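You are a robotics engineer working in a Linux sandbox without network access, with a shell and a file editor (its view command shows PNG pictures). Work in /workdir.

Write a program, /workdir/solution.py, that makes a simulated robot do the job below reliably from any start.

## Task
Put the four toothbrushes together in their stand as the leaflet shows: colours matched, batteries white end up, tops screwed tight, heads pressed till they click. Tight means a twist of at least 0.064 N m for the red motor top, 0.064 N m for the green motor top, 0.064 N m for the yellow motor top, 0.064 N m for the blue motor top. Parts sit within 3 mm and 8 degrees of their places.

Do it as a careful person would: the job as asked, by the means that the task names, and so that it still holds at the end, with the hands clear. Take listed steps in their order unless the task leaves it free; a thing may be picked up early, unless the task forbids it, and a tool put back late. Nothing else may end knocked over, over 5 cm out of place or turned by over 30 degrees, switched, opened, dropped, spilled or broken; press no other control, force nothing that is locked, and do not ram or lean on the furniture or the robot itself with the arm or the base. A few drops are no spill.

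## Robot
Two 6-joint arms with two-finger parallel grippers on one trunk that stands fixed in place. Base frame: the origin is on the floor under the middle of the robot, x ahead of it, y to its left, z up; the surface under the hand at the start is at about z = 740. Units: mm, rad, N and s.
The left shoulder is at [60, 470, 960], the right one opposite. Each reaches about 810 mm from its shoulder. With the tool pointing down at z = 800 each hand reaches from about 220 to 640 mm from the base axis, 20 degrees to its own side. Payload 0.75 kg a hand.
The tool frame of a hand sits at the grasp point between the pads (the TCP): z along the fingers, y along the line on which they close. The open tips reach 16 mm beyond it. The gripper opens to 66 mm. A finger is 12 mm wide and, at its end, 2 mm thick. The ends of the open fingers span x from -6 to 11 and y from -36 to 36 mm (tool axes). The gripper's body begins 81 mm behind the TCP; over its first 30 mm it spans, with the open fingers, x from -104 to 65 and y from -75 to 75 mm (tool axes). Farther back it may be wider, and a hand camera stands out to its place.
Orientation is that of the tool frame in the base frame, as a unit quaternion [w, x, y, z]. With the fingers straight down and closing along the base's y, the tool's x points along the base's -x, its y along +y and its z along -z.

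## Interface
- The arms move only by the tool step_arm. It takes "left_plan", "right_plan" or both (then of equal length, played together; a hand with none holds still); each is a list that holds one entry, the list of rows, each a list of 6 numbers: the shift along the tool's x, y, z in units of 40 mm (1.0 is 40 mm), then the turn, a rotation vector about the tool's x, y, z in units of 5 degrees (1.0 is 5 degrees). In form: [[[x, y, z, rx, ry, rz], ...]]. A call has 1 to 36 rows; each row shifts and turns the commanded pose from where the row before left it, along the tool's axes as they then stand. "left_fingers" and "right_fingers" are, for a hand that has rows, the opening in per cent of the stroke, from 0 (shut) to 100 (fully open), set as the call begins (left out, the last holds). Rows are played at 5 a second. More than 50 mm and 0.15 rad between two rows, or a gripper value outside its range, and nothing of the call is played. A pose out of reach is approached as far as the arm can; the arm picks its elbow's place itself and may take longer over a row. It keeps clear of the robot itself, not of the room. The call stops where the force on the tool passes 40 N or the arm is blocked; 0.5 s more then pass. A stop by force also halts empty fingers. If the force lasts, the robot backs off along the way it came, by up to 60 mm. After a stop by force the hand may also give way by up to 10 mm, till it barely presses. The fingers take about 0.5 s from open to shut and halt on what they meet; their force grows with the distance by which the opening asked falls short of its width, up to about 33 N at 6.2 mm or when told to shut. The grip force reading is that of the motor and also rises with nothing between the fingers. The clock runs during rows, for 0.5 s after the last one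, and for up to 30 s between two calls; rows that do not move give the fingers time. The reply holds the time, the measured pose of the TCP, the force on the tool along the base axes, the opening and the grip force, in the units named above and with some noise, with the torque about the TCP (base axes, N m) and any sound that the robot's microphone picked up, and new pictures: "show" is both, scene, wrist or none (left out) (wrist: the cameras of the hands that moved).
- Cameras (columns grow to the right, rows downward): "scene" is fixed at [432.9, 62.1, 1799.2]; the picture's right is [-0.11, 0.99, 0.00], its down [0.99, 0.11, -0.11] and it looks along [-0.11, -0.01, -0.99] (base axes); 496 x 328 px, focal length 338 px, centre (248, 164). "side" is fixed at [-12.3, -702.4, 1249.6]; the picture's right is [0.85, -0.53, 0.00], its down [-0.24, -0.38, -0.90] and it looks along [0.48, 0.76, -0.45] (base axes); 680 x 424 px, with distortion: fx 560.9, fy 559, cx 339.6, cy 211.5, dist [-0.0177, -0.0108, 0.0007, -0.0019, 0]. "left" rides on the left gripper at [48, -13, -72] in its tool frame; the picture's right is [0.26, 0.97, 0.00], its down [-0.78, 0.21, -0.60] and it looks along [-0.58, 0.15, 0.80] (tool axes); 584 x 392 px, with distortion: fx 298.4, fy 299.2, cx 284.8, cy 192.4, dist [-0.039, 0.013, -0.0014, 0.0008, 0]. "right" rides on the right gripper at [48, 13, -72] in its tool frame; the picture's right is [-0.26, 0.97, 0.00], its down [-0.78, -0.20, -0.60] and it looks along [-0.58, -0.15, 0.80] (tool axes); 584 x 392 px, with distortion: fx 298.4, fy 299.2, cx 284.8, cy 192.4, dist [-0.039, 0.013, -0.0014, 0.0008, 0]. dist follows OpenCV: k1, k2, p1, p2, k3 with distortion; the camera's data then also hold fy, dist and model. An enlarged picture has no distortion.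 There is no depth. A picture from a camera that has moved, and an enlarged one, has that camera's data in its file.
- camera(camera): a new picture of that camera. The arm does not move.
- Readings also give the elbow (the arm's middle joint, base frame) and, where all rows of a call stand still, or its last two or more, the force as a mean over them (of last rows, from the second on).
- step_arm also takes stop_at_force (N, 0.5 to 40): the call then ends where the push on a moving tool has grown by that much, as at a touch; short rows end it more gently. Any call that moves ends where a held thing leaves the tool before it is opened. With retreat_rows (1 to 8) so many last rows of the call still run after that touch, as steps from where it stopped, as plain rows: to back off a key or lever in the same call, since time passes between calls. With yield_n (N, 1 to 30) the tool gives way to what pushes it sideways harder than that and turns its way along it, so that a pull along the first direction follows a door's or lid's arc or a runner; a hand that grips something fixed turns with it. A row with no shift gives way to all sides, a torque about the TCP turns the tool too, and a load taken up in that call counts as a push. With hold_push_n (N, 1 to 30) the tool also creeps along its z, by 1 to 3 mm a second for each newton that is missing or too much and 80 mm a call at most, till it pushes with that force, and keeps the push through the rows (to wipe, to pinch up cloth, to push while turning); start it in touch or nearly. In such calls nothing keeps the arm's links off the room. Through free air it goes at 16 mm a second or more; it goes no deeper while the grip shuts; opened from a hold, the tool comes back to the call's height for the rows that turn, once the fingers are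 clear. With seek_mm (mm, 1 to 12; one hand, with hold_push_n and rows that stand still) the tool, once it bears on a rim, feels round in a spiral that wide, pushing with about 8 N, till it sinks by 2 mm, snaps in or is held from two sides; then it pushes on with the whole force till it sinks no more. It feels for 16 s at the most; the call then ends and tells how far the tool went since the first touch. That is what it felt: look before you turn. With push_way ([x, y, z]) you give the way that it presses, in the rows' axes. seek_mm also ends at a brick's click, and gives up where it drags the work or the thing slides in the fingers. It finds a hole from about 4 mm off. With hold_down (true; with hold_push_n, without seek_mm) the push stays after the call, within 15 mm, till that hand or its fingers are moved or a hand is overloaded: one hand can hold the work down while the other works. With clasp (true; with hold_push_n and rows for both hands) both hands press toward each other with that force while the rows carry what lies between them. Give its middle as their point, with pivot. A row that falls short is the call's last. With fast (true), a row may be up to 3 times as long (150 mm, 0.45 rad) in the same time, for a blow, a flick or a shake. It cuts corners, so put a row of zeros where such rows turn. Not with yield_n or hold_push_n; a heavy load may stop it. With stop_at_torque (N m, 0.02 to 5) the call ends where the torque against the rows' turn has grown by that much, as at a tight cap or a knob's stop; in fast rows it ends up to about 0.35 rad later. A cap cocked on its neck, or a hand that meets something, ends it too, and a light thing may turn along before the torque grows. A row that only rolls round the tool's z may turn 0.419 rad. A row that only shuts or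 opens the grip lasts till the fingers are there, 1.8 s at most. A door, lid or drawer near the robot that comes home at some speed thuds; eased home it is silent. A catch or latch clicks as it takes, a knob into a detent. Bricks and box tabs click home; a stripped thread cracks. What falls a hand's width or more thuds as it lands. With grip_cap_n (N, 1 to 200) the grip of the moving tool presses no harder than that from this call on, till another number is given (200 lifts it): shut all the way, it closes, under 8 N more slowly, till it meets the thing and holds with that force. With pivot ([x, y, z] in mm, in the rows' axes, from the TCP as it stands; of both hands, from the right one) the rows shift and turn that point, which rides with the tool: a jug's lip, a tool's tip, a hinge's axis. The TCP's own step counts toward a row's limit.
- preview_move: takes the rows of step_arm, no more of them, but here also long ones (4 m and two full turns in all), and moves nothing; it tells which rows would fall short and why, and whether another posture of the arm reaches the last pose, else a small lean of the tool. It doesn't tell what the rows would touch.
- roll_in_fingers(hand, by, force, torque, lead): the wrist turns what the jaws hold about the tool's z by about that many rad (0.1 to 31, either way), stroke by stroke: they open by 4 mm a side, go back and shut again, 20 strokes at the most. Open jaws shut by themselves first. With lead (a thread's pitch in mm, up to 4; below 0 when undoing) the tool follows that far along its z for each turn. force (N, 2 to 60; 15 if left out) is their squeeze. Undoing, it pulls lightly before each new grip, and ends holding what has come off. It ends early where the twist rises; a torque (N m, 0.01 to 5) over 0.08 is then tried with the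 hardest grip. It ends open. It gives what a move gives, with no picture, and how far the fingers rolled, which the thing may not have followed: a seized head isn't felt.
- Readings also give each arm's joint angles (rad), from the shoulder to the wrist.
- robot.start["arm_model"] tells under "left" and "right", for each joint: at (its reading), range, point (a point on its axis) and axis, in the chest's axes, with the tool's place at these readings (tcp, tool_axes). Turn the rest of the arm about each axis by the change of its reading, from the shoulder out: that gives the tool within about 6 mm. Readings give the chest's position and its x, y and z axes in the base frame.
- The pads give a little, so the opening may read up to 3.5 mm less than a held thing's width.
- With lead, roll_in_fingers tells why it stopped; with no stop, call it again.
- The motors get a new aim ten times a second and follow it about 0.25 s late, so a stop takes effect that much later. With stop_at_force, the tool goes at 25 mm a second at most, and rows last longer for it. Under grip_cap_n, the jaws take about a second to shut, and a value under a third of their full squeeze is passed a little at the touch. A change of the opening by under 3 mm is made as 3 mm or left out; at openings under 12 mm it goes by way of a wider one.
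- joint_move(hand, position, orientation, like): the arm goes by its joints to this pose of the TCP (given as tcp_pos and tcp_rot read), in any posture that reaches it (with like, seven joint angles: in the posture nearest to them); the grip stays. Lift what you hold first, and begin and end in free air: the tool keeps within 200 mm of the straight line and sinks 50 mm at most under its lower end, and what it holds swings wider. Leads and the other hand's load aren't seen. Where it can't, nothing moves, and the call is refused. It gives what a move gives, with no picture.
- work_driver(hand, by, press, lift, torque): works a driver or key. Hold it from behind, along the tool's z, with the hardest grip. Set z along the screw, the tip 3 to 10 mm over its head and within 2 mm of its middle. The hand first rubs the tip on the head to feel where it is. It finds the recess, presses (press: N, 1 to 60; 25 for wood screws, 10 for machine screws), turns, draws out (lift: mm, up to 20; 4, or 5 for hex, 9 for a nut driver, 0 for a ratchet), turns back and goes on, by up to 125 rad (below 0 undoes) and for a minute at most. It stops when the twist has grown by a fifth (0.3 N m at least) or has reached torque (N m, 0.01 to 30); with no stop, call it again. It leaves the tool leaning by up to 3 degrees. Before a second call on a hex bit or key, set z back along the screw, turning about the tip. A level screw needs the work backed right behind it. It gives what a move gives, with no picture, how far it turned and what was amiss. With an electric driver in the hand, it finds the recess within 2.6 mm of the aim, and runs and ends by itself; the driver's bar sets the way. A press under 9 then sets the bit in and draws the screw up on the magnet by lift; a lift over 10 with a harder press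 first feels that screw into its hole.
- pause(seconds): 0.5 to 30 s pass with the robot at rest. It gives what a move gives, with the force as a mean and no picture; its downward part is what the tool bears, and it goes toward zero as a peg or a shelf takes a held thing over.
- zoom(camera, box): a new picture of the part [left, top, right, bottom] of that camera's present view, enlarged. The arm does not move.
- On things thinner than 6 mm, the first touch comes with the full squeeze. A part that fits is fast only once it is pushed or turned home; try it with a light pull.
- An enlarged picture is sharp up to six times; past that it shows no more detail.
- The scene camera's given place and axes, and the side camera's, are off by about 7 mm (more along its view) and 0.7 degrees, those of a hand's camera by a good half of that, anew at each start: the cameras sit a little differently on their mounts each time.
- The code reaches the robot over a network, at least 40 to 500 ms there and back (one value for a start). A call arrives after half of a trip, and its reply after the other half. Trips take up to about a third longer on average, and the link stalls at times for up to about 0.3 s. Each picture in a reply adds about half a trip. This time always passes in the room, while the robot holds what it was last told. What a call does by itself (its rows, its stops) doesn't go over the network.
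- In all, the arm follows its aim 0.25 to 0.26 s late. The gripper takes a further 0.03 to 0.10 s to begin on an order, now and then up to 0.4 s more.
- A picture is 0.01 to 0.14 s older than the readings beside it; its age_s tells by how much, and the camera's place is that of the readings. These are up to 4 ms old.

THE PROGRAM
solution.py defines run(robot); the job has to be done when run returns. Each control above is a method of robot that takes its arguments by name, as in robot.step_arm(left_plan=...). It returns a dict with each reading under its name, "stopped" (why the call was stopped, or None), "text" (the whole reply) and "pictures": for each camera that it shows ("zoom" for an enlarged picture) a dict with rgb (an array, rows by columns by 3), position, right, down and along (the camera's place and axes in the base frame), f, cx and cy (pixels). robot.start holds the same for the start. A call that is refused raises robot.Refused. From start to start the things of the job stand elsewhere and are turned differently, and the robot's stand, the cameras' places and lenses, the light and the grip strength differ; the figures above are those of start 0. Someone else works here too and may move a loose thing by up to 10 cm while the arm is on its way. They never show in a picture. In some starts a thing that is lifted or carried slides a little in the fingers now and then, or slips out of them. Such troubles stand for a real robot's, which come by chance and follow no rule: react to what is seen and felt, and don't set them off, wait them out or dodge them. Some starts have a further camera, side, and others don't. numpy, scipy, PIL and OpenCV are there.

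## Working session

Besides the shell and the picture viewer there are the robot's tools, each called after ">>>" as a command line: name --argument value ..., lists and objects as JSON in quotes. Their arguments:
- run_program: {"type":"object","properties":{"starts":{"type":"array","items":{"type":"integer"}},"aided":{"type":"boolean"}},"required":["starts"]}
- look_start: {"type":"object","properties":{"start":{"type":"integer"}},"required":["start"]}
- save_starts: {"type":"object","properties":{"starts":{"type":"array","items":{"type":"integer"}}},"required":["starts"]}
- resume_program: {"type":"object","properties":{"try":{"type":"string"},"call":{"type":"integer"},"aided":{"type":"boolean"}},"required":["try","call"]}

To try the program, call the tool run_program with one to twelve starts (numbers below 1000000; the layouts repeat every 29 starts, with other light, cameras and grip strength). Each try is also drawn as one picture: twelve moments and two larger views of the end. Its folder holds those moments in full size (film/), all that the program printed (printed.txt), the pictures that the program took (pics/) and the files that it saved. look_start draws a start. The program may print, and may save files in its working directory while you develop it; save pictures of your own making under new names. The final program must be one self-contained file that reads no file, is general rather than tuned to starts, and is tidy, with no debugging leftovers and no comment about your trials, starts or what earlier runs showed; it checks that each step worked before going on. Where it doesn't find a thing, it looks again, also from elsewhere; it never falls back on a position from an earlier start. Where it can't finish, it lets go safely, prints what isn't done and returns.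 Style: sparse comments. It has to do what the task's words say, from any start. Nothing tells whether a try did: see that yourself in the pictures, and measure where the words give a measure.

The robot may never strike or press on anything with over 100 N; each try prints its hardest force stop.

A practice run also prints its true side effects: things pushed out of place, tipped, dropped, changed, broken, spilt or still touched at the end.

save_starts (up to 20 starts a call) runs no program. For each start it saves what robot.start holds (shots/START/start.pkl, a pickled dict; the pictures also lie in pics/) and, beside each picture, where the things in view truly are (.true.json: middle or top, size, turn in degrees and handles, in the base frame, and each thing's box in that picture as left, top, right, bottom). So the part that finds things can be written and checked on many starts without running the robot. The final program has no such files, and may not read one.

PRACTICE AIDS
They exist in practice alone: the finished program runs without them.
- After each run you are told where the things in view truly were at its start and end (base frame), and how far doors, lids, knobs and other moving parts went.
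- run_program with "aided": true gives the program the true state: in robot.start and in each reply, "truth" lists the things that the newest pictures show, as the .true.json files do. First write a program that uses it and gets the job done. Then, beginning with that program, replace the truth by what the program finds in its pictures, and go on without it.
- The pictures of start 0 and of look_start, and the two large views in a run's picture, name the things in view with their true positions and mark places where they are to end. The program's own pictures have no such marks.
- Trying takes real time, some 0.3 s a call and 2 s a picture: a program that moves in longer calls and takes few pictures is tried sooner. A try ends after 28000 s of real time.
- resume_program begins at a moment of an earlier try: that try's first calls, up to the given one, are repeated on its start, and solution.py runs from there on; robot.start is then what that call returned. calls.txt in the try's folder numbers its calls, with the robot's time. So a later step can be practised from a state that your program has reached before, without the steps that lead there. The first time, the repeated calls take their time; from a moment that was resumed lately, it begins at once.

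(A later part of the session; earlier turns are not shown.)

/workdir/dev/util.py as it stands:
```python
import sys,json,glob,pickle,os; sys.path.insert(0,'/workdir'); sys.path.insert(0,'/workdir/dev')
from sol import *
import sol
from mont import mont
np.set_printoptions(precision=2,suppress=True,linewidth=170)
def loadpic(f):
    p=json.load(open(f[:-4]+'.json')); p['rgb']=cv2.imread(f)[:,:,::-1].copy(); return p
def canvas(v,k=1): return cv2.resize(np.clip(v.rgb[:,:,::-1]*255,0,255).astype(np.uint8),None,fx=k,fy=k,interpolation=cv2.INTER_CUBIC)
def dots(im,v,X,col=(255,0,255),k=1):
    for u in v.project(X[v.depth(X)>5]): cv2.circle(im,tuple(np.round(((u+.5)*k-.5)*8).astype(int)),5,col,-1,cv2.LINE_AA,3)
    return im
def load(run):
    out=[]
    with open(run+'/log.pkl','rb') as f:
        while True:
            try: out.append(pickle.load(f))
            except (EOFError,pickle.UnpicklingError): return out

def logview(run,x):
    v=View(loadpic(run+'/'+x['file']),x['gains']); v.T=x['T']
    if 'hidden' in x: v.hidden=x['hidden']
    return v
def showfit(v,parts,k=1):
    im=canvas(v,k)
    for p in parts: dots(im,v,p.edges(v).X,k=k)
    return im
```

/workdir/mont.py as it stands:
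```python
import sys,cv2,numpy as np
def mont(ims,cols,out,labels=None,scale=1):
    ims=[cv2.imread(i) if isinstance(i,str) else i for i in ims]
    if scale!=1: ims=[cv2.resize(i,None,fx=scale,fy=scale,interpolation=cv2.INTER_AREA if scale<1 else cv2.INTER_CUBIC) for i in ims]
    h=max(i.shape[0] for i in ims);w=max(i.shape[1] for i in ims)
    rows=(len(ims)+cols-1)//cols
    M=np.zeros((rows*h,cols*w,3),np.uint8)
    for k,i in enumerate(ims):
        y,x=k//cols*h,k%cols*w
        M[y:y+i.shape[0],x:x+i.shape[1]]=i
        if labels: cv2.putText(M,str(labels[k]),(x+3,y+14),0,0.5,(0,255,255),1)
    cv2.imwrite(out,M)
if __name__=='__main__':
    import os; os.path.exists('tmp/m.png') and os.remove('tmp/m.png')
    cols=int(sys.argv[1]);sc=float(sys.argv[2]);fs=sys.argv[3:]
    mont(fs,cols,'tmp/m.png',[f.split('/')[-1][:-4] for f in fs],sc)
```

```bash
cd /workdir && R=$(ls -d runs/* | tail -1); sed 's/np.float64//g' $R/log.txt | cut -c1-230; python3 mont.py 5 0.65 $R/fit_*{grip,lift,hover}.png $(python3 -c "
import sys; sys.path.insert(0,'dev')
from util import *
print(' '.join('$R/'+x['file'] for x in load('$R') if x['kind']=='zoom' and 'part' not in x))")
```

```text
[288] fit green ring 0.86 [-2.08 -0.58 -0.09] False
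[290] miss [ 1.67 -0.97 -0.76]
[291] gripped tcp [290.5 335.5 758.2] F [-10.2   1.6  18.2] Tq [0.03, 0.12, 0.04] w 15.8 g 23.2
[293] fit 0.69 [-0.5  -2.03  0.02 -0.01  0.03  0.02] in hand [-2.36  0.21  0.98] [-0.1   0.01 -0.99]
[294] lifted tcp [289.8 337.7 947.6] F [ 1.3 -0.6 -5.7] Tq [-0.01, -0.19, 0.01] w 15.8 g 22.9
[296] free fit 0.82 in hand [-2.95  0.24  1.55] [-0.11  0.   -0.99] foot shift [-0.41  0.2   0.55]
[302] hover True 0.77 [ 0.43 -0.09 17.32] 0.84 [-0.54 -1.83 -0.05]
[309] settle 0.86
[310]    T [('ring', [434.0, 87.0, 915.0], 73.0, 2, [910.0, 920.0]), ('top', [433.0, 88.0, 868.0], -23.0, 0, [828.0, 908.0])]
[310] snapshot j
[311] down tcp [438.   84.5 923.6] F [-1.   1.4  2. ] Tq [0.14, 0.11, -0.03] w 15.8 g 22.5
[311] [ 0.15 -0.77 78.29]
[312] down tcp [438.4  84.2 920. ] F [ 0.5 -0.6  2. ] Tq [0.13, 0.14, -0.02] w 15.8 g 23.2
[312] [ 0.48 -1.19 74.7 ]
[313] down tcp [438.4  84.  916.6] F [ 1.7 -1.8  3.9] Tq [0.16, 0.1, 0.01] w 15.8 g 23.2
[313] [ 0.4  -1.35 71.32]
[314] down tcp [439.5  84.7 911.6] F [ 1.6 -1.8  2.5] Tq [0.1, 0.16, 0.04] w 15.8 g 22.6
[314] [ 1.39 -0.67 66.31]
[319]    T [('ring', [434.0, 88.0, 889.0], 73.0, 0, [884.0, 893.0]), ('top', [433.0, 88.0, 868.0], -24.0, 0, [828.0, 908.0])]
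[324] fit head 0.9 [ 0.32  0.16 -0.03] False
[326] miss [-2.41  1.17 -0.45]
[327] gripped tcp [521.8 229.7 778.2] F [-0.2  0.3  5.8] Tq [0.06, 0.24, 0.05] w 12.9 g 23.0
[329] fit 0.86 [-0.24 -0.03  0.11 -0.    0.01  0.  ] in hand [ 2.72  0.18 -0.62] [-0.27  0.01 -0.96]
[330] lifted tcp [520.7 230.1 962.1] F [-0.1 -0.1 -4.6] Tq [-0.04, -0.2, -0.01] w 12.9 g 23.3
[332] free fit 0.28 in hand [ 2.56 -0.01 -1.17] [-0.27  0.01 -0.96] foot shift [-0.21 -0.13 -0.53]
[337] hover True 0.65 [11.34 -0.32 25.75] 0.66 [ 0.56  0.6  -0.02]
[340] settle 0.39
[341]    T [('ring', [433.0, 88.0, 889.0], 73.0, 0, [884.0, 893.0]), ('head', [431.0, 88.0, 946.0], -90.0, 2, [911.0, 981.0]), ('top', [433.0, 88.0, 868.0], -24.0, 0, [828.0, 908.0])]
[341] snapshot k
[342] down tcp [441.5  83.2 936.3] F [ 1.  -1.8  2.5] Tq [0.15, 0.1, 0.03] w 12.9 g 22.7
[342] [ 0.16 -0.85 80.39]
[343] down tcp [442.   82.5 932.9] F [ 1.6 -2.   4. ] Tq [0.15, 0.12, 0.05] w 12.9 g 23.1
[343] [ 0.67 -1.55 76.93]
[344] down tcp [442.7  82.1 931.7] F [ 1.4 -2.7  6.5] Tq [0.16, 0.2, 0.01] w 12.9 g 23.0
[344] [ 1.53 -1.87 75.72]
[346]    T [('ring', [435.0, 85.0, 889.0], 71.0, 1, [884.0, 893.0]), ('head', [432.0, 86.0, 938.0], -91.0, 3, [903.0, 972.0]), ('top', [435.0, 86.0, 868.0], -26.0, 1, [828.0, 909.0])]
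[346] snapshot l
[347]  press 3 [-0.1   0.34] [-3.87, 4.65, 4.34] [-0.54  0.63 74.98]
[348]  press 3 [0.05 0.28] [-4.25, 4.79, 5.12] [-0.41  0.57 74.68]
[349]  press 6 [1.44 0.23] [-0.15, -0.07, 7.21] [ 1.1   0.9  72.02]
[350]  press 6 [0.97 0.15] [2.9, -3.15, 10.14] [ 0.62  0.71 70.71]
[351]  press 9 [ 0.45 -0.82] [2.25, -3.37, 13.15] [ 0.26 -0.43 70.19]
[352]  press 12 [ 0.84 -0.43] [4.51, -4.77, 17.23] [ 0.64  0.11 68.99]
[353]    > step_arm ['heard: snap'] None
[353]  press 15 [-0.92  1.08] [2.97, -3.87, 15.67] [-1.68  1.26 65.67]
[354]  press 18 [-0.52 -0.01] [0.31, -0.78, 17.94] [-1.    0.14 65.02]
[355]  press 21 [-0.4  -0.24] [-0.16, -0.59, 21.66] [-0.81 -0.09 64.91]
[356]  press 24 [-0.65  0.18] [-3.51, 3.69, 21.53] [-1.25  0.36 64.61]
[357]  press 27 [ 0.   -0.72] [0.11, -0.5, 24.8] [-0.34 -0.5  64.29]
[359]    T [('ring', [433.0, 87.0, 888.0], 70.0, 1, [883.0, 893.0]), ('head', [431.0, 88.0, 927.0], -92.0, 1, [892.0, 961.0]), ('top', [433.0, 88.0, 868.0], -26.0, 0, [828.0, 908.0])]
```

View /workdir/tmp/m.png

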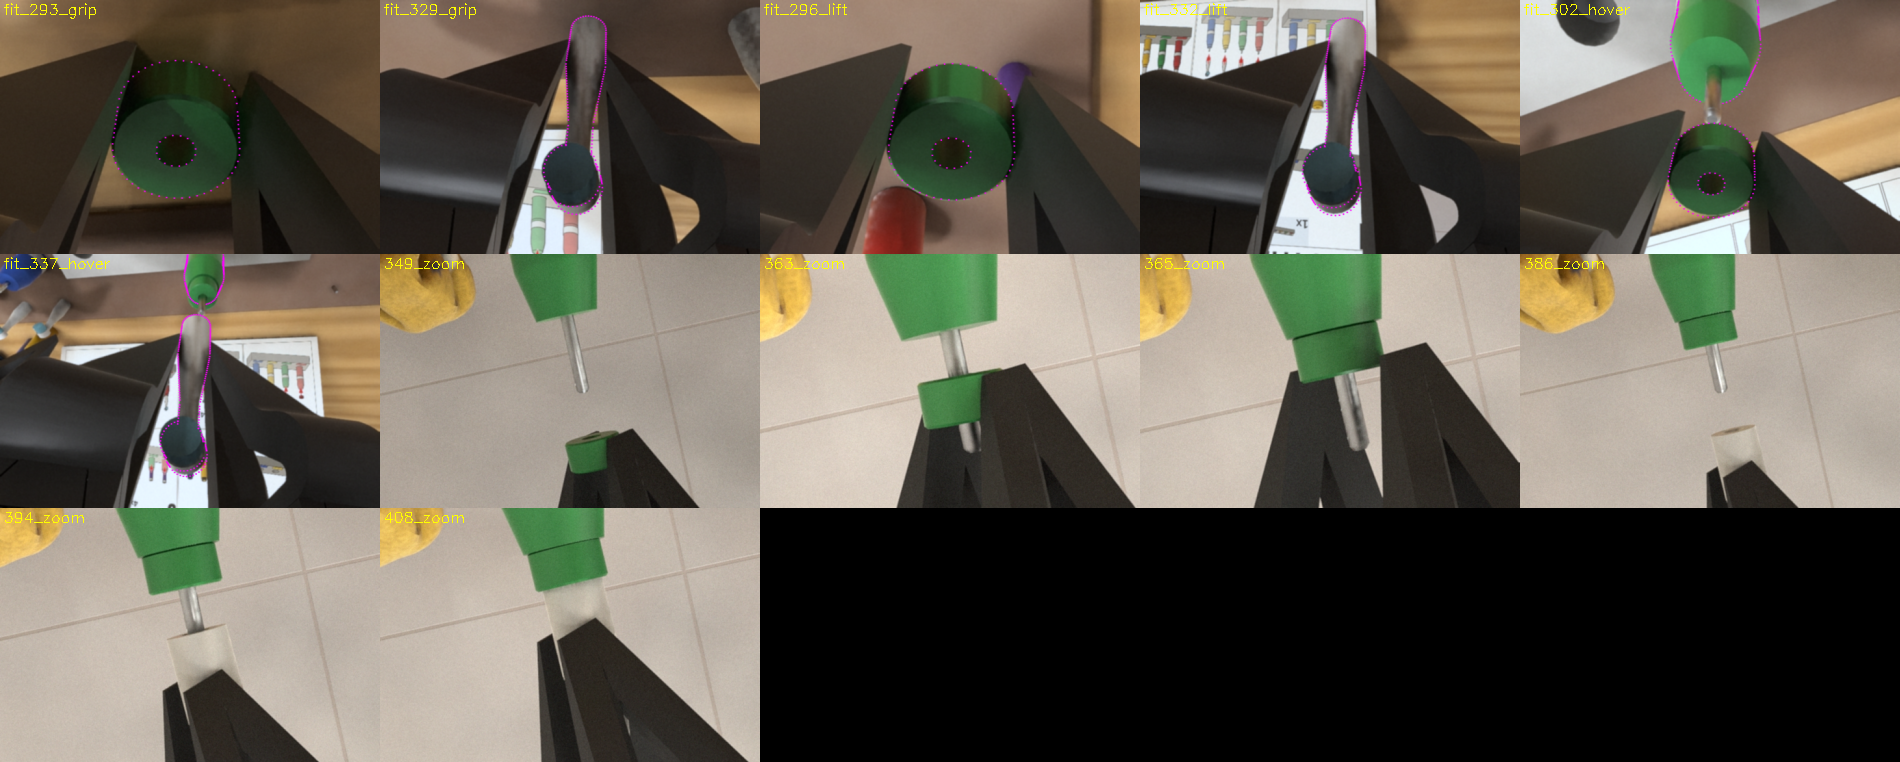

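```bash
cd /workdir && ls -la . src dev && cat build.py && wc -l src/* dev/*
```

```text
.:
total 104
drwxr-xr-x  9 agent agent  4096 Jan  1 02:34 .
drwxr-xr-x 22 root  root   4096 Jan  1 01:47 ..
-rw-r--r--  1 agent agent   300 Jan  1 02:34 build.py
drwxr-xr-x  3 agent agent  4096 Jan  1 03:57 dev
-rw-r--r--  1 agent agent   848 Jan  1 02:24 mont.py
drwxr-xr-x  2 agent agent  4096 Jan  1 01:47 pics
drwxr-xr-x 28 agent agent  4096 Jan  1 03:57 runs
drwxr-xr-x 31 agent agent  4096 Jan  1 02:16 shots
-rw-r--r--  1 agent agent 49694 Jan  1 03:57 solution.py
drwxr-xr-x  2 agent agent  4096 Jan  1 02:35 src
drwxr-xr-x  3 agent agent  4096 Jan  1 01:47 start0
-rw-r--r--  1 agent agent   752 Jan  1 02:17 tab.py
drwxr-xr-x  2 agent agent  4096 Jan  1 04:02 tmp

dev:
total 128
drwxr-xr-x 3 agent agent  4096 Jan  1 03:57 .
drwxr-xr-x 9 agent agent  4096 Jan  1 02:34 ..
drwxr-xr-x 2 agent agent  4096 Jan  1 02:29 __pycache__
-rw-r--r-- 1 agent agent  4037 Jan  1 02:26 ba.py
-rw-r--r-- 1 agent agent  1302 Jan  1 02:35 e1.py
-rw-r--r-- 1 agent agent  1108 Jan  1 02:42 e2.py
-rw-r--r-- 1 agent agent   955 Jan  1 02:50 e3.py
-rw-r--r-- 1 agent agent   993 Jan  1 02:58 e4.py
-rw-r--r-- 1 agent agent  1431 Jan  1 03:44 e5.py
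-rw-r--r-- 1 agent agent  1281 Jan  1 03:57 e6.py
-rw-r--r-- 1 agent agent  8559 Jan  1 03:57 exp.py
-rw-r--r-- 1 agent agent  2624 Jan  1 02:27 kfit.py
-rw-r--r-- 1 agent agent  4948 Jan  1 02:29 kin.py
-rw-r--r-- 1 agent agent  1587 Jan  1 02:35 log.py
-rw-r--r-- 1 agent agent  4184 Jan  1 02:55 shape.py
-rw-r--r-- 1 agent agent 38264 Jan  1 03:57 sol.py
-rw-r--r-- 1 agent agent  1701 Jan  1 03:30 stiff.py
-rw-r--r-- 1 agent agent  1067 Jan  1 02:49 util.py
-rw-r--r-- 1 agent agent  3416 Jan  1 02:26 vis0.py

src:
total 52
drwxr-xr-x 2 agent agent  4096 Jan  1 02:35 .
drwxr-xr-x 9 agent agent  4096 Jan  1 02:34 ..
-rw-r--r-- 1 agent agent  2533 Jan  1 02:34 10_geometry.py
-rw-r--r-- 1 agent agent  7654 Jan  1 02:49 20_vision.py
-rw-r--r-- 1 agent agent  7757 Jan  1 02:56 30_parts.py
-rw-r--r-- 1 agent agent  5468 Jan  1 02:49 35_stand.py
-rw-r--r-- 1 agent agent 11916 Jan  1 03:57 40_arm.py
-rw-r--r-- 1 agent agent  2936 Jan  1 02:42 45_eyes.py
import glob,sys
src=''.join(open(f).read() for f in sorted(glob.glob('/workdir/src/*.py')))
open('/workdir/dev/sol.py','w').write(src)
if len(sys.argv)>1:
    extra=''.join('\n'+open('/workdir/dev/'+a).read() for a in sys.argv[1:] if a!='final')
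    open('/workdir/solution.py','w').write(src+extra)
    105 src/10_geometry.py
    171 src/20_vision.py
    161 src/30_parts.py
    113 src/35_stand.py
    241 src/40_arm.py
     61 src/45_eyes.py
      0 dev/__pycache__
     67 dev/ba.py
     21 dev/e1.py
     14 dev/e2.py
     15 dev/e3.py
     17 dev/e4.py
     17 dev/e5.py
     18 dev/e6.py
    110 dev/exp.py
     41 dev/kfit.py
     99 dev/kin.py
     24 dev/log.py
     57 dev/shape.py
    852 dev/sol.py
     23 dev/stiff.py
     26 dev/util.py
     58 dev/vis0.py
   2311 totalwc: dev/__pycache__: Is a directory
```

```bash
cd /workdir && cat src/10_geometry.py src/20_vision.py src/30_parts.py
```

```text
"""Assemble four toothbrushes in their stand with two soft arms and their cameras.

The stand serves as the calibration target for arms and cameras. Parts are found by colour and
measured by fitting their outlines. Lengths are in mm; poses are 4x4 matrices in the base frame.
"""
import cv2
import numpy as np
from scipy.spatial.transform import Rotation

cv2.setNumThreads(1)
EX, EY, UP = np.eye(3)
DEG = np.pi / 180


class Trouble(Exception):
    """A step did not work out."""


# ---------------------------------------------------------------- geometry

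def rot_x(a):
    c, s = np.cos(a), np.sin(a)
    return np.array([[1, 0, 0], [0, c, -s], [0, s, c]])


def rot_y(a):
    c, s = np.cos(a), np.sin(a)
    return np.array([[c, 0, s], [0, 1, 0], [-s, 0, c]])


def rot_z(a):
    c, s = np.cos(a), np.sin(a)
    return np.array([[c, -s, 0], [s, c, 0], [0, 0, 1]])


def exp_rot(v):
    return cv2.Rodrigues(np.array(v, float))[0]


def log_rot(R):
    return Rotation.from_matrix(R).as_rotvec()


def norm(v):
    return np.linalg.norm(v, axis=-1)


def unit(v):
    v = np.asarray(v, float)
    return v / (norm(v)[..., None] + 1e-12)


def dot(a, b):
    return (a * b).sum(-1)


def pose(R=np.eye(3), p=(0, 0, 0)):
    T = np.eye(4)
    T[:3, :3], T[:3, 3] = R, p
    return T


def inv(T):
    return pose(T[:3, :3].T, -T[:3, :3].T @ T[:3, 3])


def apply(T, X):
    return np.asarray(X) @ T[:3, :3].T + T[:3, 3]


def shifted(T, d):
    return pose(T[:3, :3], T[:3, 3] + d)


def twisted(T, d, about):
    """T shifted by d[:3] and turned by d[3:] about a point, in base axes."""
    R = exp_rot(d[3:])
    return pose(R @ T[:3, :3], about + d[:3] + R @ (T[:3, 3] - about))


def twist(A, B, about):
    """The motion about a point that takes A to B; the inverse of twisted."""
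    return np.r_[apply(B @ inv(A), about) - about, log_rot(B[:3, :3] @ A[:3, :3].T)]


def turn_onto(a, b):
    """The smallest rotation that takes direction a to direction b."""
    axis = np.cross(a, b)
    if norm(axis) < 1e-9:
        axis = np.cross(a, [0.6, 0.64, 0.48])
    return exp_rot(unit(axis) * np.arccos(np.clip(a @ b, -1, 1)))


def angle(a, b):
    return np.arccos(np.clip(unit(a) @ unit(b), -1, 1))


def certainty(sigmas, axes=np.eye(3)):
    """Information matrix of a pose with these spreads (mm, degrees) along and about the axes."""
    B = np.kron(np.eye(2), axes)
    return B @ np.diag(np.multiply(sigmas, [1, 1, 1, DEG, DEG, DEG]) ** -2.0) @ B.T


def ramp(x, lo, hi):
    return np.clip((x - lo) / (hi - lo), 0, 1)


# ---------------------------------------------------------------- pictures

# hue, half width of the hue band, least saturation
HUES = {'red': (2, 14, 0.53), 'green': (132, 28, 0.36), 'blue': (222, 17, 0.42),
        'yellow': (47, 10, 0.6), 'purple': (270, 26, 0.3), 'cyan': (196, 22, 0.2)}
TINTS = {'red': (1, -0.8, -0.2), 'green': (-0.8, 1, -0.2), 'blue': (-0.7, -0.3, 1),
         'yellow': (0, 1, -1), 'purple': (0, -1, 1), 'cyan': (-1.5, 0.5, 1),
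         'light': (0, 0.2, 0.8), 'dark': (-0.4, -0.4, -0.2)}


def shade(rgb, name):
    """A measure that is higher on things of this colour than on their usual backgrounds."""
    if name == 'vivid':
        return 1 - rgb.min(-1) / (rgb.max(-1) + 0.03)
    return np.log(np.maximum(rgb, 0) + 0.04) @ np.float32(TINTS[name])


class View:
    """An undistorted picture, the pose of its camera and maps of the colours in it."""

    def __init__(self, picture, gains):
        rgb = picture['rgb']
        self.f = picture['f']
        self.centre = np.array([picture['cx'], picture['cy']]) - 0.5
        self.size = np.array(rgb.shape[1::-1])
        if 'dist' in picture:
            ideal = np.array([[self.f, 0, self.centre[0]], [0, self.f, self.centre[1]], [0, 0, 1]])
            real = ideal.copy()
            real[1, 1] = picture['fy']
            grid = cv2.initUndistortRectifyMap(real, np.array(picture['dist'], float), None, ideal,
                                               rgb.shape[1::-1], cv2.CV_32FC1)
            rgb = cv2.remap(rgb, *grid, cv2.INTER_CUBIC, borderMode=cv2.BORDER_REPLICATE)
        self.rgb = cv2.GaussianBlur(rgb.astype(np.float32), (0, 0), 0.7) * np.float32(gains / 255)
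        self.T = self.given = camera_pose(picture)
        self.gains = gains
        self.hidden = np.zeros(rgb.shape[:2], np.uint8)
        self.maps = {}

    @property
    def eye(self):
        return self.T[:3, 3]

    def balance(self, grey):
        self.gains = self.gains * grey.mean() / grey
        self.rgb, self.maps = self.rgb * np.float32(grey.mean() / grey), {}

    def map(self, name):
        if name not in self.maps:
            hue, sat, val = cv2.split(cv2.cvtColor(self.rgb, cv2.COLOR_RGB2HSV))
            if name == 'white':
                m = ramp(sat, 0.24, 0.14) * ramp(val, 0.18, 0.28)
            else:
                middle, width, least = HUES[name]
                off = np.abs((hue - middle + 180) % 360 - 180)
                m = (ramp(off, width + 2.5, width - 2.5) * ramp(sat, least - 0.07, least + 0.07)
                     * ramp(val, 0.11, 0.16))
            self.maps[name] = m.astype(np.float32)
        return self.maps[name]

    def depth(self, X):
        return (X - self.eye) @ self.T[:3, 2]

    def project(self, X):
        v = (X - self.eye) @ self.T[:3, :3]
        return np.clip(v[..., :2] / np.maximum(v[..., 2:], 1) * self.f + self.centre, -9999, 9999)

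    def cast(self, uv, z):
        """The points at height z that these pixels show."""
        ray = np.insert((np.asarray(uv) - self.centre) / self.f, 2, 1, -1) @ self.T[:3, :3].T
        return self.eye + ray * (z - self.eye[2]) / np.minimum(ray[..., 2:], -1e-3)

    def shows(self, uv, margin=3):
        x, y = np.moveaxis(np.clip(uv + 0.5, 0, self.size - 1).astype(int), -1, 0)
        return ((uv > margin) & (uv < self.size - 1 - margin)).all(-1) & (self.hidden[y, x] == 0)

    def at(self, image, uv):
        x, y = np.moveaxis(np.clip(uv + 0.5, 0, self.size - 1).astype(int), -1, 0)
        return image[y, x]

    def paint(self, mask, X, grow=0):
        """Fill the convex outline of the points X in a mask."""
        X = X[self.depth(X) > 4]
        if len(X) > 2:
            hull = cv2.convexHull(np.round(self.project(X) * 8).astype(np.int32))
            cv2.fillConvexPoly(mask, hull, 1, shift=3)
            if grow:
                cv2.polylines(mask, [hull], True, 1, int(2 * grow + 1), shift=3)


def camera_pose(picture):
    U, _, V = np.linalg.svd(np.array([picture['right'], picture['down'], picture['along']]).T)
    return pose(U @ V, picture['position'])


def sample(image, uv):
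    return cv2.remap(image, uv.astype(np.float32), None, cv2.INTER_LINEAR,
                     borderMode=cv2.BORDER_REPLICATE)


class Edges:
    """Points on a model's edges: place, direction of the edge, the way out, the map inside."""

    def __init__(self, pieces):
        pieces = [(X, t, out, np.full(len(X), name, 'U8')) for X, t, out, name in pieces]
        self.X, self.along, self.out, self.name = (
            np.concatenate([np.broadcast_to(p[k], p[0].shape) if k < 3 else p[k] for p in pieces])
            for k in range(4))

    def keep(self, chosen):
        self.X, self.along = self.X[chosen], self.along[chosen]
        self.out, self.name = self.out[chosen], self.name[chosen]
        return self

    def normals(self, eye):
        m = unit(np.cross(self.along, self.X - eye))
        return m * np.where(dot(m, self.out) < 0, -1, 1)[:, None]

    def search(self, view, reach, about):
        """Seek each edge within reach pixels. Gives the offsets of those that were found, their
        change with a twist of the model, and the number that should have been seen."""
        self.keep(view.shows(view.project(self.X), 4) & (view.depth(self.X) > 20))
        if not len(self.X):
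            return np.zeros(0), np.zeros((0, 6)), 0
        uv, m = view.project(self.X), self.normals(view.eye)
        n = m @ view.T[:3, :2]
        scale = view.f / view.depth(self.X) / norm(n)
        n = unit(n)
        deep = int(np.clip(1.5 * scale.mean(), 3, 10))
        t = np.arange(-int(reach) - deep, int(reach) + 4.0)
        lines = uv[:, None] + t[:, None] * n[:, None]
        beside = n[:, None, ::-1] * [1.5, -1.5]
        C = sum(sample(view.rgb, lines + k * beside) for k in (-1, 0, 1)) / 3
        F = np.zeros(lines.shape[:2], np.float32)
        for name in set(self.name):
            F[self.name == name] = shade(C[self.name == name], name)
        inside = np.mean([F[:, deep - k:-3 - k] for k in range(2, deep + 1)], 0)
        step = np.sqrt(norm(C[:, deep + 1:-2] - C[:, deep - 1:-4]))
        step *= ramp(inside - F[:, deep + 2:-1] / 2 - F[:, deep + 3:] / 2, 0.04, 0.25)
        t = t[deep:-3]
        offset = t[np.argmax(step * np.exp(-0.3 * (t / reach) ** 2), 1)]
        for _ in range(2):
            across = offset[:, None] + np.arange(-2.5, 2.6, 0.5)
            C = sample(view.rgb, uv[:, None] + across[..., None] * n[:, None])
            inner, outer = C[:, :1], C[:, -1:]
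            share = dot(C - outer, inner - outer) / (dot(inner - outer, inner - outer) + 1e-9)
            offset = offset + np.clip(np.clip(share, 0, 1).sum(1) / 2 - 2.75, -1, 1)
        found = (step.max(1) > 0.15) & view.shows(uv + offset[:, None] * n, 4)
        J = np.c_[m, np.cross(self.X - about, m)] * scale[:, None]
        return offset[found], J[found], len(uv)


def circle(centre, radius, axes=np.eye(3), count=24):
    a = (np.arange(count) + 0.5) * 2 * np.pi / count
    out = np.outer(np.cos(a), axes[:, 0]) + np.outer(np.sin(a), axes[:, 1])
    return centre + radius * out, np.cross(axes[:, 2], out), out


def rectangle(T, x0, x1, y0, y1, z, spacing):
    sides = []
    corners = np.array([[x0, y0, z], [x1, y0, z], [x1, y1, z], [x0, y1, z]], float)
    for a, b in zip(corners, np.roll(corners, -1, 0)):
        t = np.linspace(0, 1, int(norm(b - a) / spacing) + 3)[1:-1, None]
        along = unit(b - a)
        sides.append((apply(T, a + t * (b - a)), T[:3, :3] @ along, T[:3, :3] @ np.cross(along, UP)))
    return sides


def robust(offset, spread):
    return (1 + (offset / spread) ** 2) ** -2.0


# ---------------------------------------------------------------- parts

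class Solid:
    """A body of revolution about z: rows of height, radius and the colour up to the next row."""

    def __init__(self, rows, T=np.eye(4), bore=None):
        self.s, self.r = np.array([row[:2] for row in rows], float).T
        self.colours = [row[2] for row in rows[:-1]]
        self.T, self.bore = T, bore

    def distance(self, T, X):
        """Roughly the signed distance from the surface, where T is the pose of the whole part."""
        L = apply(inv(T @ self.T), X)
        s, r = L[..., 2], np.hypot(L[..., 0], L[..., 1])
        d = np.inf
        for s0, s1, r0, r1 in zip(self.s, self.s[1:], self.r, self.r[1:]):
            if s1 > s0:
                a, b = r - np.interp(s, (s0, s1), (r0, r1)), np.maximum(s0 - s, s - s1)
                d = np.minimum(d, np.hypot(np.maximum(a, 0), np.maximum(b, 0))
                               + np.minimum(np.maximum(a, b), 0))
        return d

    def slices(self, T):
        T = T @ self.T
        rims = [circle(apply(T, [0, 0, s]), r, T[:3, :3], 16)[0] for s, r in zip(self.s, self.r)]
        return [(np.vstack(rims[k:k + 2]), c) for k, c in enumerate(self.colours)]

    def outline(self, T, eye, colour, spacing):
        """The edges that are seen from the eye: outer outline, borders of colours, bore."""
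        T = T @ self.T
        p, a = T[:3, 3], T[:3, 2]
        h = (eye - p) @ a
        e1 = unit(eye - p - h * a + 1e-6)
        e2, rho = np.cross(a, e1), (eye - p) @ e1
        axes = np.c_[e1, e2, a]
        names = [colour if c == 'own' else c for c in self.colours]
        normals = unit(np.c_[np.diff(self.s), -np.diff(self.r)])
        normals = np.vstack([[0, -1], normals, [0, 1]])
        names = [names[0]] + names + [names[-1]]
        outer, inner = [], []
        for k, (s, r) in enumerate(zip(self.s, self.r)):
            X, along, out = circle(p + s * a, r, axes, int(2 * np.pi * r / spacing) + 6)
            (r0, s0), (r1, s1) = normals[k:k + 2]
            below = r0 * (rho * out @ e1 - r) + s0 * (h - s) > 0
            above = r1 * (rho * out @ e1 - r) + s1 * (h - s) > 0
            way = out * (r0 + r1) + a * (s0 + s1)
            for shown, name in ((below & ~above, names[k]), (above & ~below, names[k + 1])):
                outer.append((X[shown], along[shown], way[shown], name))
            for name, other, sign in ((names[k], names[k + 1], 1), (names[k + 1], names[k], -1)):
                if name in HUES and other == 'light':
                    front = dot(out, unit(eye - X)) > 0.15
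                    inner.append((X[front], along[front], sign * a, name))
            if k + 1 < len(self.s) and r1 > 0.5:
                t = np.linspace(0, 1, int((self.s[k + 1] - s) / spacing) + 3)[1:-1, None]
                ss, rr = s + t * (self.s[k + 1] - s), r + t * (self.r[k + 1] - r)
                c = (r - s1 * (h - s) / r1) / rho
                for sign in (1, -1) if abs(c) < 1 else ():
                    out = c * e1 + sign * np.sqrt(1 - c * c) * e2
                    outer.append((p + ss * a + rr * out, r1 * a - s1 * out, r1 * out + s1 * a,
                                  names[k + 1]))
        for s, r, sign in self.bore or ():
            if sign * (h - s) > 0.3 * rho:
                inner.append((*circle(p + s * a, r, axes, 16), 'dark'))
        return outer, inner


DISC = pose(rot_y(-np.pi / 2), (0, 0, 62))
SHAPES = {
    'handle': [Solid([(0, 12.87, 'own'), (70, 12.87, 'own'), (70, 10, 'own'), (80, 9.8)],
                     bore=[(80, 8.15, 1)])],
    'battery': [Solid([(0, 7, 'own'), (40.6, 7.08, 'light'), (40.7, 7.27, 'light'), (49, 7.27)])],
    'top': [Solid([(0, 12.95, 'own'), (4, 13.15, 'light'), (10, 13.3, 'light'), (16.8, 13.2, 'own'),
                   (18, 12.95, 'own'), (40, 12.95, 'own'), (56.2, 9.4, 'own'), (56.2, 2, ''), (80, 2)])],
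    'ring': [Solid([(0, 8.4, 'own'), (8.8, 8.4)], bore=[(0, 2.6, -1), (8.8, 2.6, 1)])],
    'head': [Solid([(0, 7, 'light'), (19.5, 7.05, 'light'), (44, 3.7, 'light'), (57, 3.6)]),
             Solid([(-3.4, 6.65, 'light'), (3, 6.6, 'cyan'), (3.1, 6.05, 'cyan'), (10, 6.05)], DISC)]}
LENGTH = {'handle': 80, 'battery': 50, 'top': 80, 'ring': 8.8, 'head': 69}


class Part:
    """A loose part. Its z runs from its foot upward as assembled; bristles point along -x."""

    def __init__(self, kind, colour, T):
        self.kind, self.colour, self.T = kind, colour, T
        self.solids, self.length = SHAPES[kind], LENGTH[kind]
        self.covered = -np.inf

    def __str__(self):
        return self.kind if self.kind in ('battery', 'head') else f'{self.colour} {self.kind}'

    @property
    def axis(self):
        return self.T[:3, 2]

    @property
    def middle(self):
        return self.point(self.length / 2)

    def point(self, s):
        return self.T[:3, 3] + s * self.T[:3, 2]

    def distance(self, X):
        return np.min([solid.distance(self.T, X) for solid in self.solids], 0)

    def paint(self, view, mask, grow=0, only=None):
        for solid in self.solids:
            for X, colour in solid.slices(self.T):
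                if only is None or colour in only:
                    view.paint(mask, X, grow)
        return mask

    def edges(self, view):
        spacing = max(1.2, 3 * view.depth(self.middle) / view.f)
        outlines = [s.outline(self.T, view.eye, self.colour, spacing) for s in self.solids]
        outer = [piece for o in outlines for piece in o[0]]
        edges = Edges(outer + [piece for o in outlines for piece in o[1]])
        beside = edges.X + 0.4 * edges.normals(view.eye)
        ray = unit(beside - view.eye)
        run = np.linspace(-1, 1, 41) * np.abs(np.linspace(-1, 1, 41)) * self.length
        hit = self.distance(beside[:, None] + run[:, None] * ray[:, None]) < 0
        is_outer = np.arange(len(beside)) < sum(len(piece[0]) for piece in outer)
        covered = np.where(is_outer, hit.any(1), hit[:, run < -3].any(1))
        return edges.keep(~covered & (edges.name != '') & (edges.X[:, 2] > self.covered))


def fit_part(part, views, prior, reaches=(4, 2.5, 1.5, 0.8, 0.5), others=()):
    """Move a part onto its outlines in the views; prior is the information about its present pose.
    Gives the share of its edges that were seen in their place."""
    start, masks = part.T, []
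    for view in views:
        mask = np.zeros_like(view.hidden)
        for other in others:
            nearer = view.depth(other.middle) < view.depth(part.middle)
            if other is not part and (nearer or other.colour == part.colour):
                other.paint(view, mask, 2)
        masks.append(mask)
    share = 0
    for reach in reaches:
        about = part.middle
        H, g = prior.copy(), prior @ twist(part.T, start, about)
        agree = expected = 0
        for view, mask in zip(views, masks):
            if view.depth(about) < 25:
                continue
            pixels = np.clip(reach * view.f / view.depth(about), 2, 40)
            edges = part.edges(view)
            edges.keep(view.at(mask, view.project(edges.X)) == 0)
            offset, J, count = edges.search(view, pixels, about)
            weight = robust(offset, pixels / 2) * 2
            Hv, gv = J.T @ (J * weight[:, None]), J.T @ (weight * offset)
            if len(views) > 1:
                slack = Hv[:, :3] @ np.linalg.inv(Hv[:3, :3] + np.eye(3) / 0.3 ** 2)
                Hv, gv = Hv - slack @ Hv[:3], gv - slack @ gv[:3]
            H, g = H + Hv, g + gv
            agree += (np.abs(offset) < max(1.2, 0.5 * view.f / view.depth(about))).sum()
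            expected += count
        part.T = twisted(part.T, np.linalg.solve(H, g), about)
        share = agree / (expected + 6)
    return share
```

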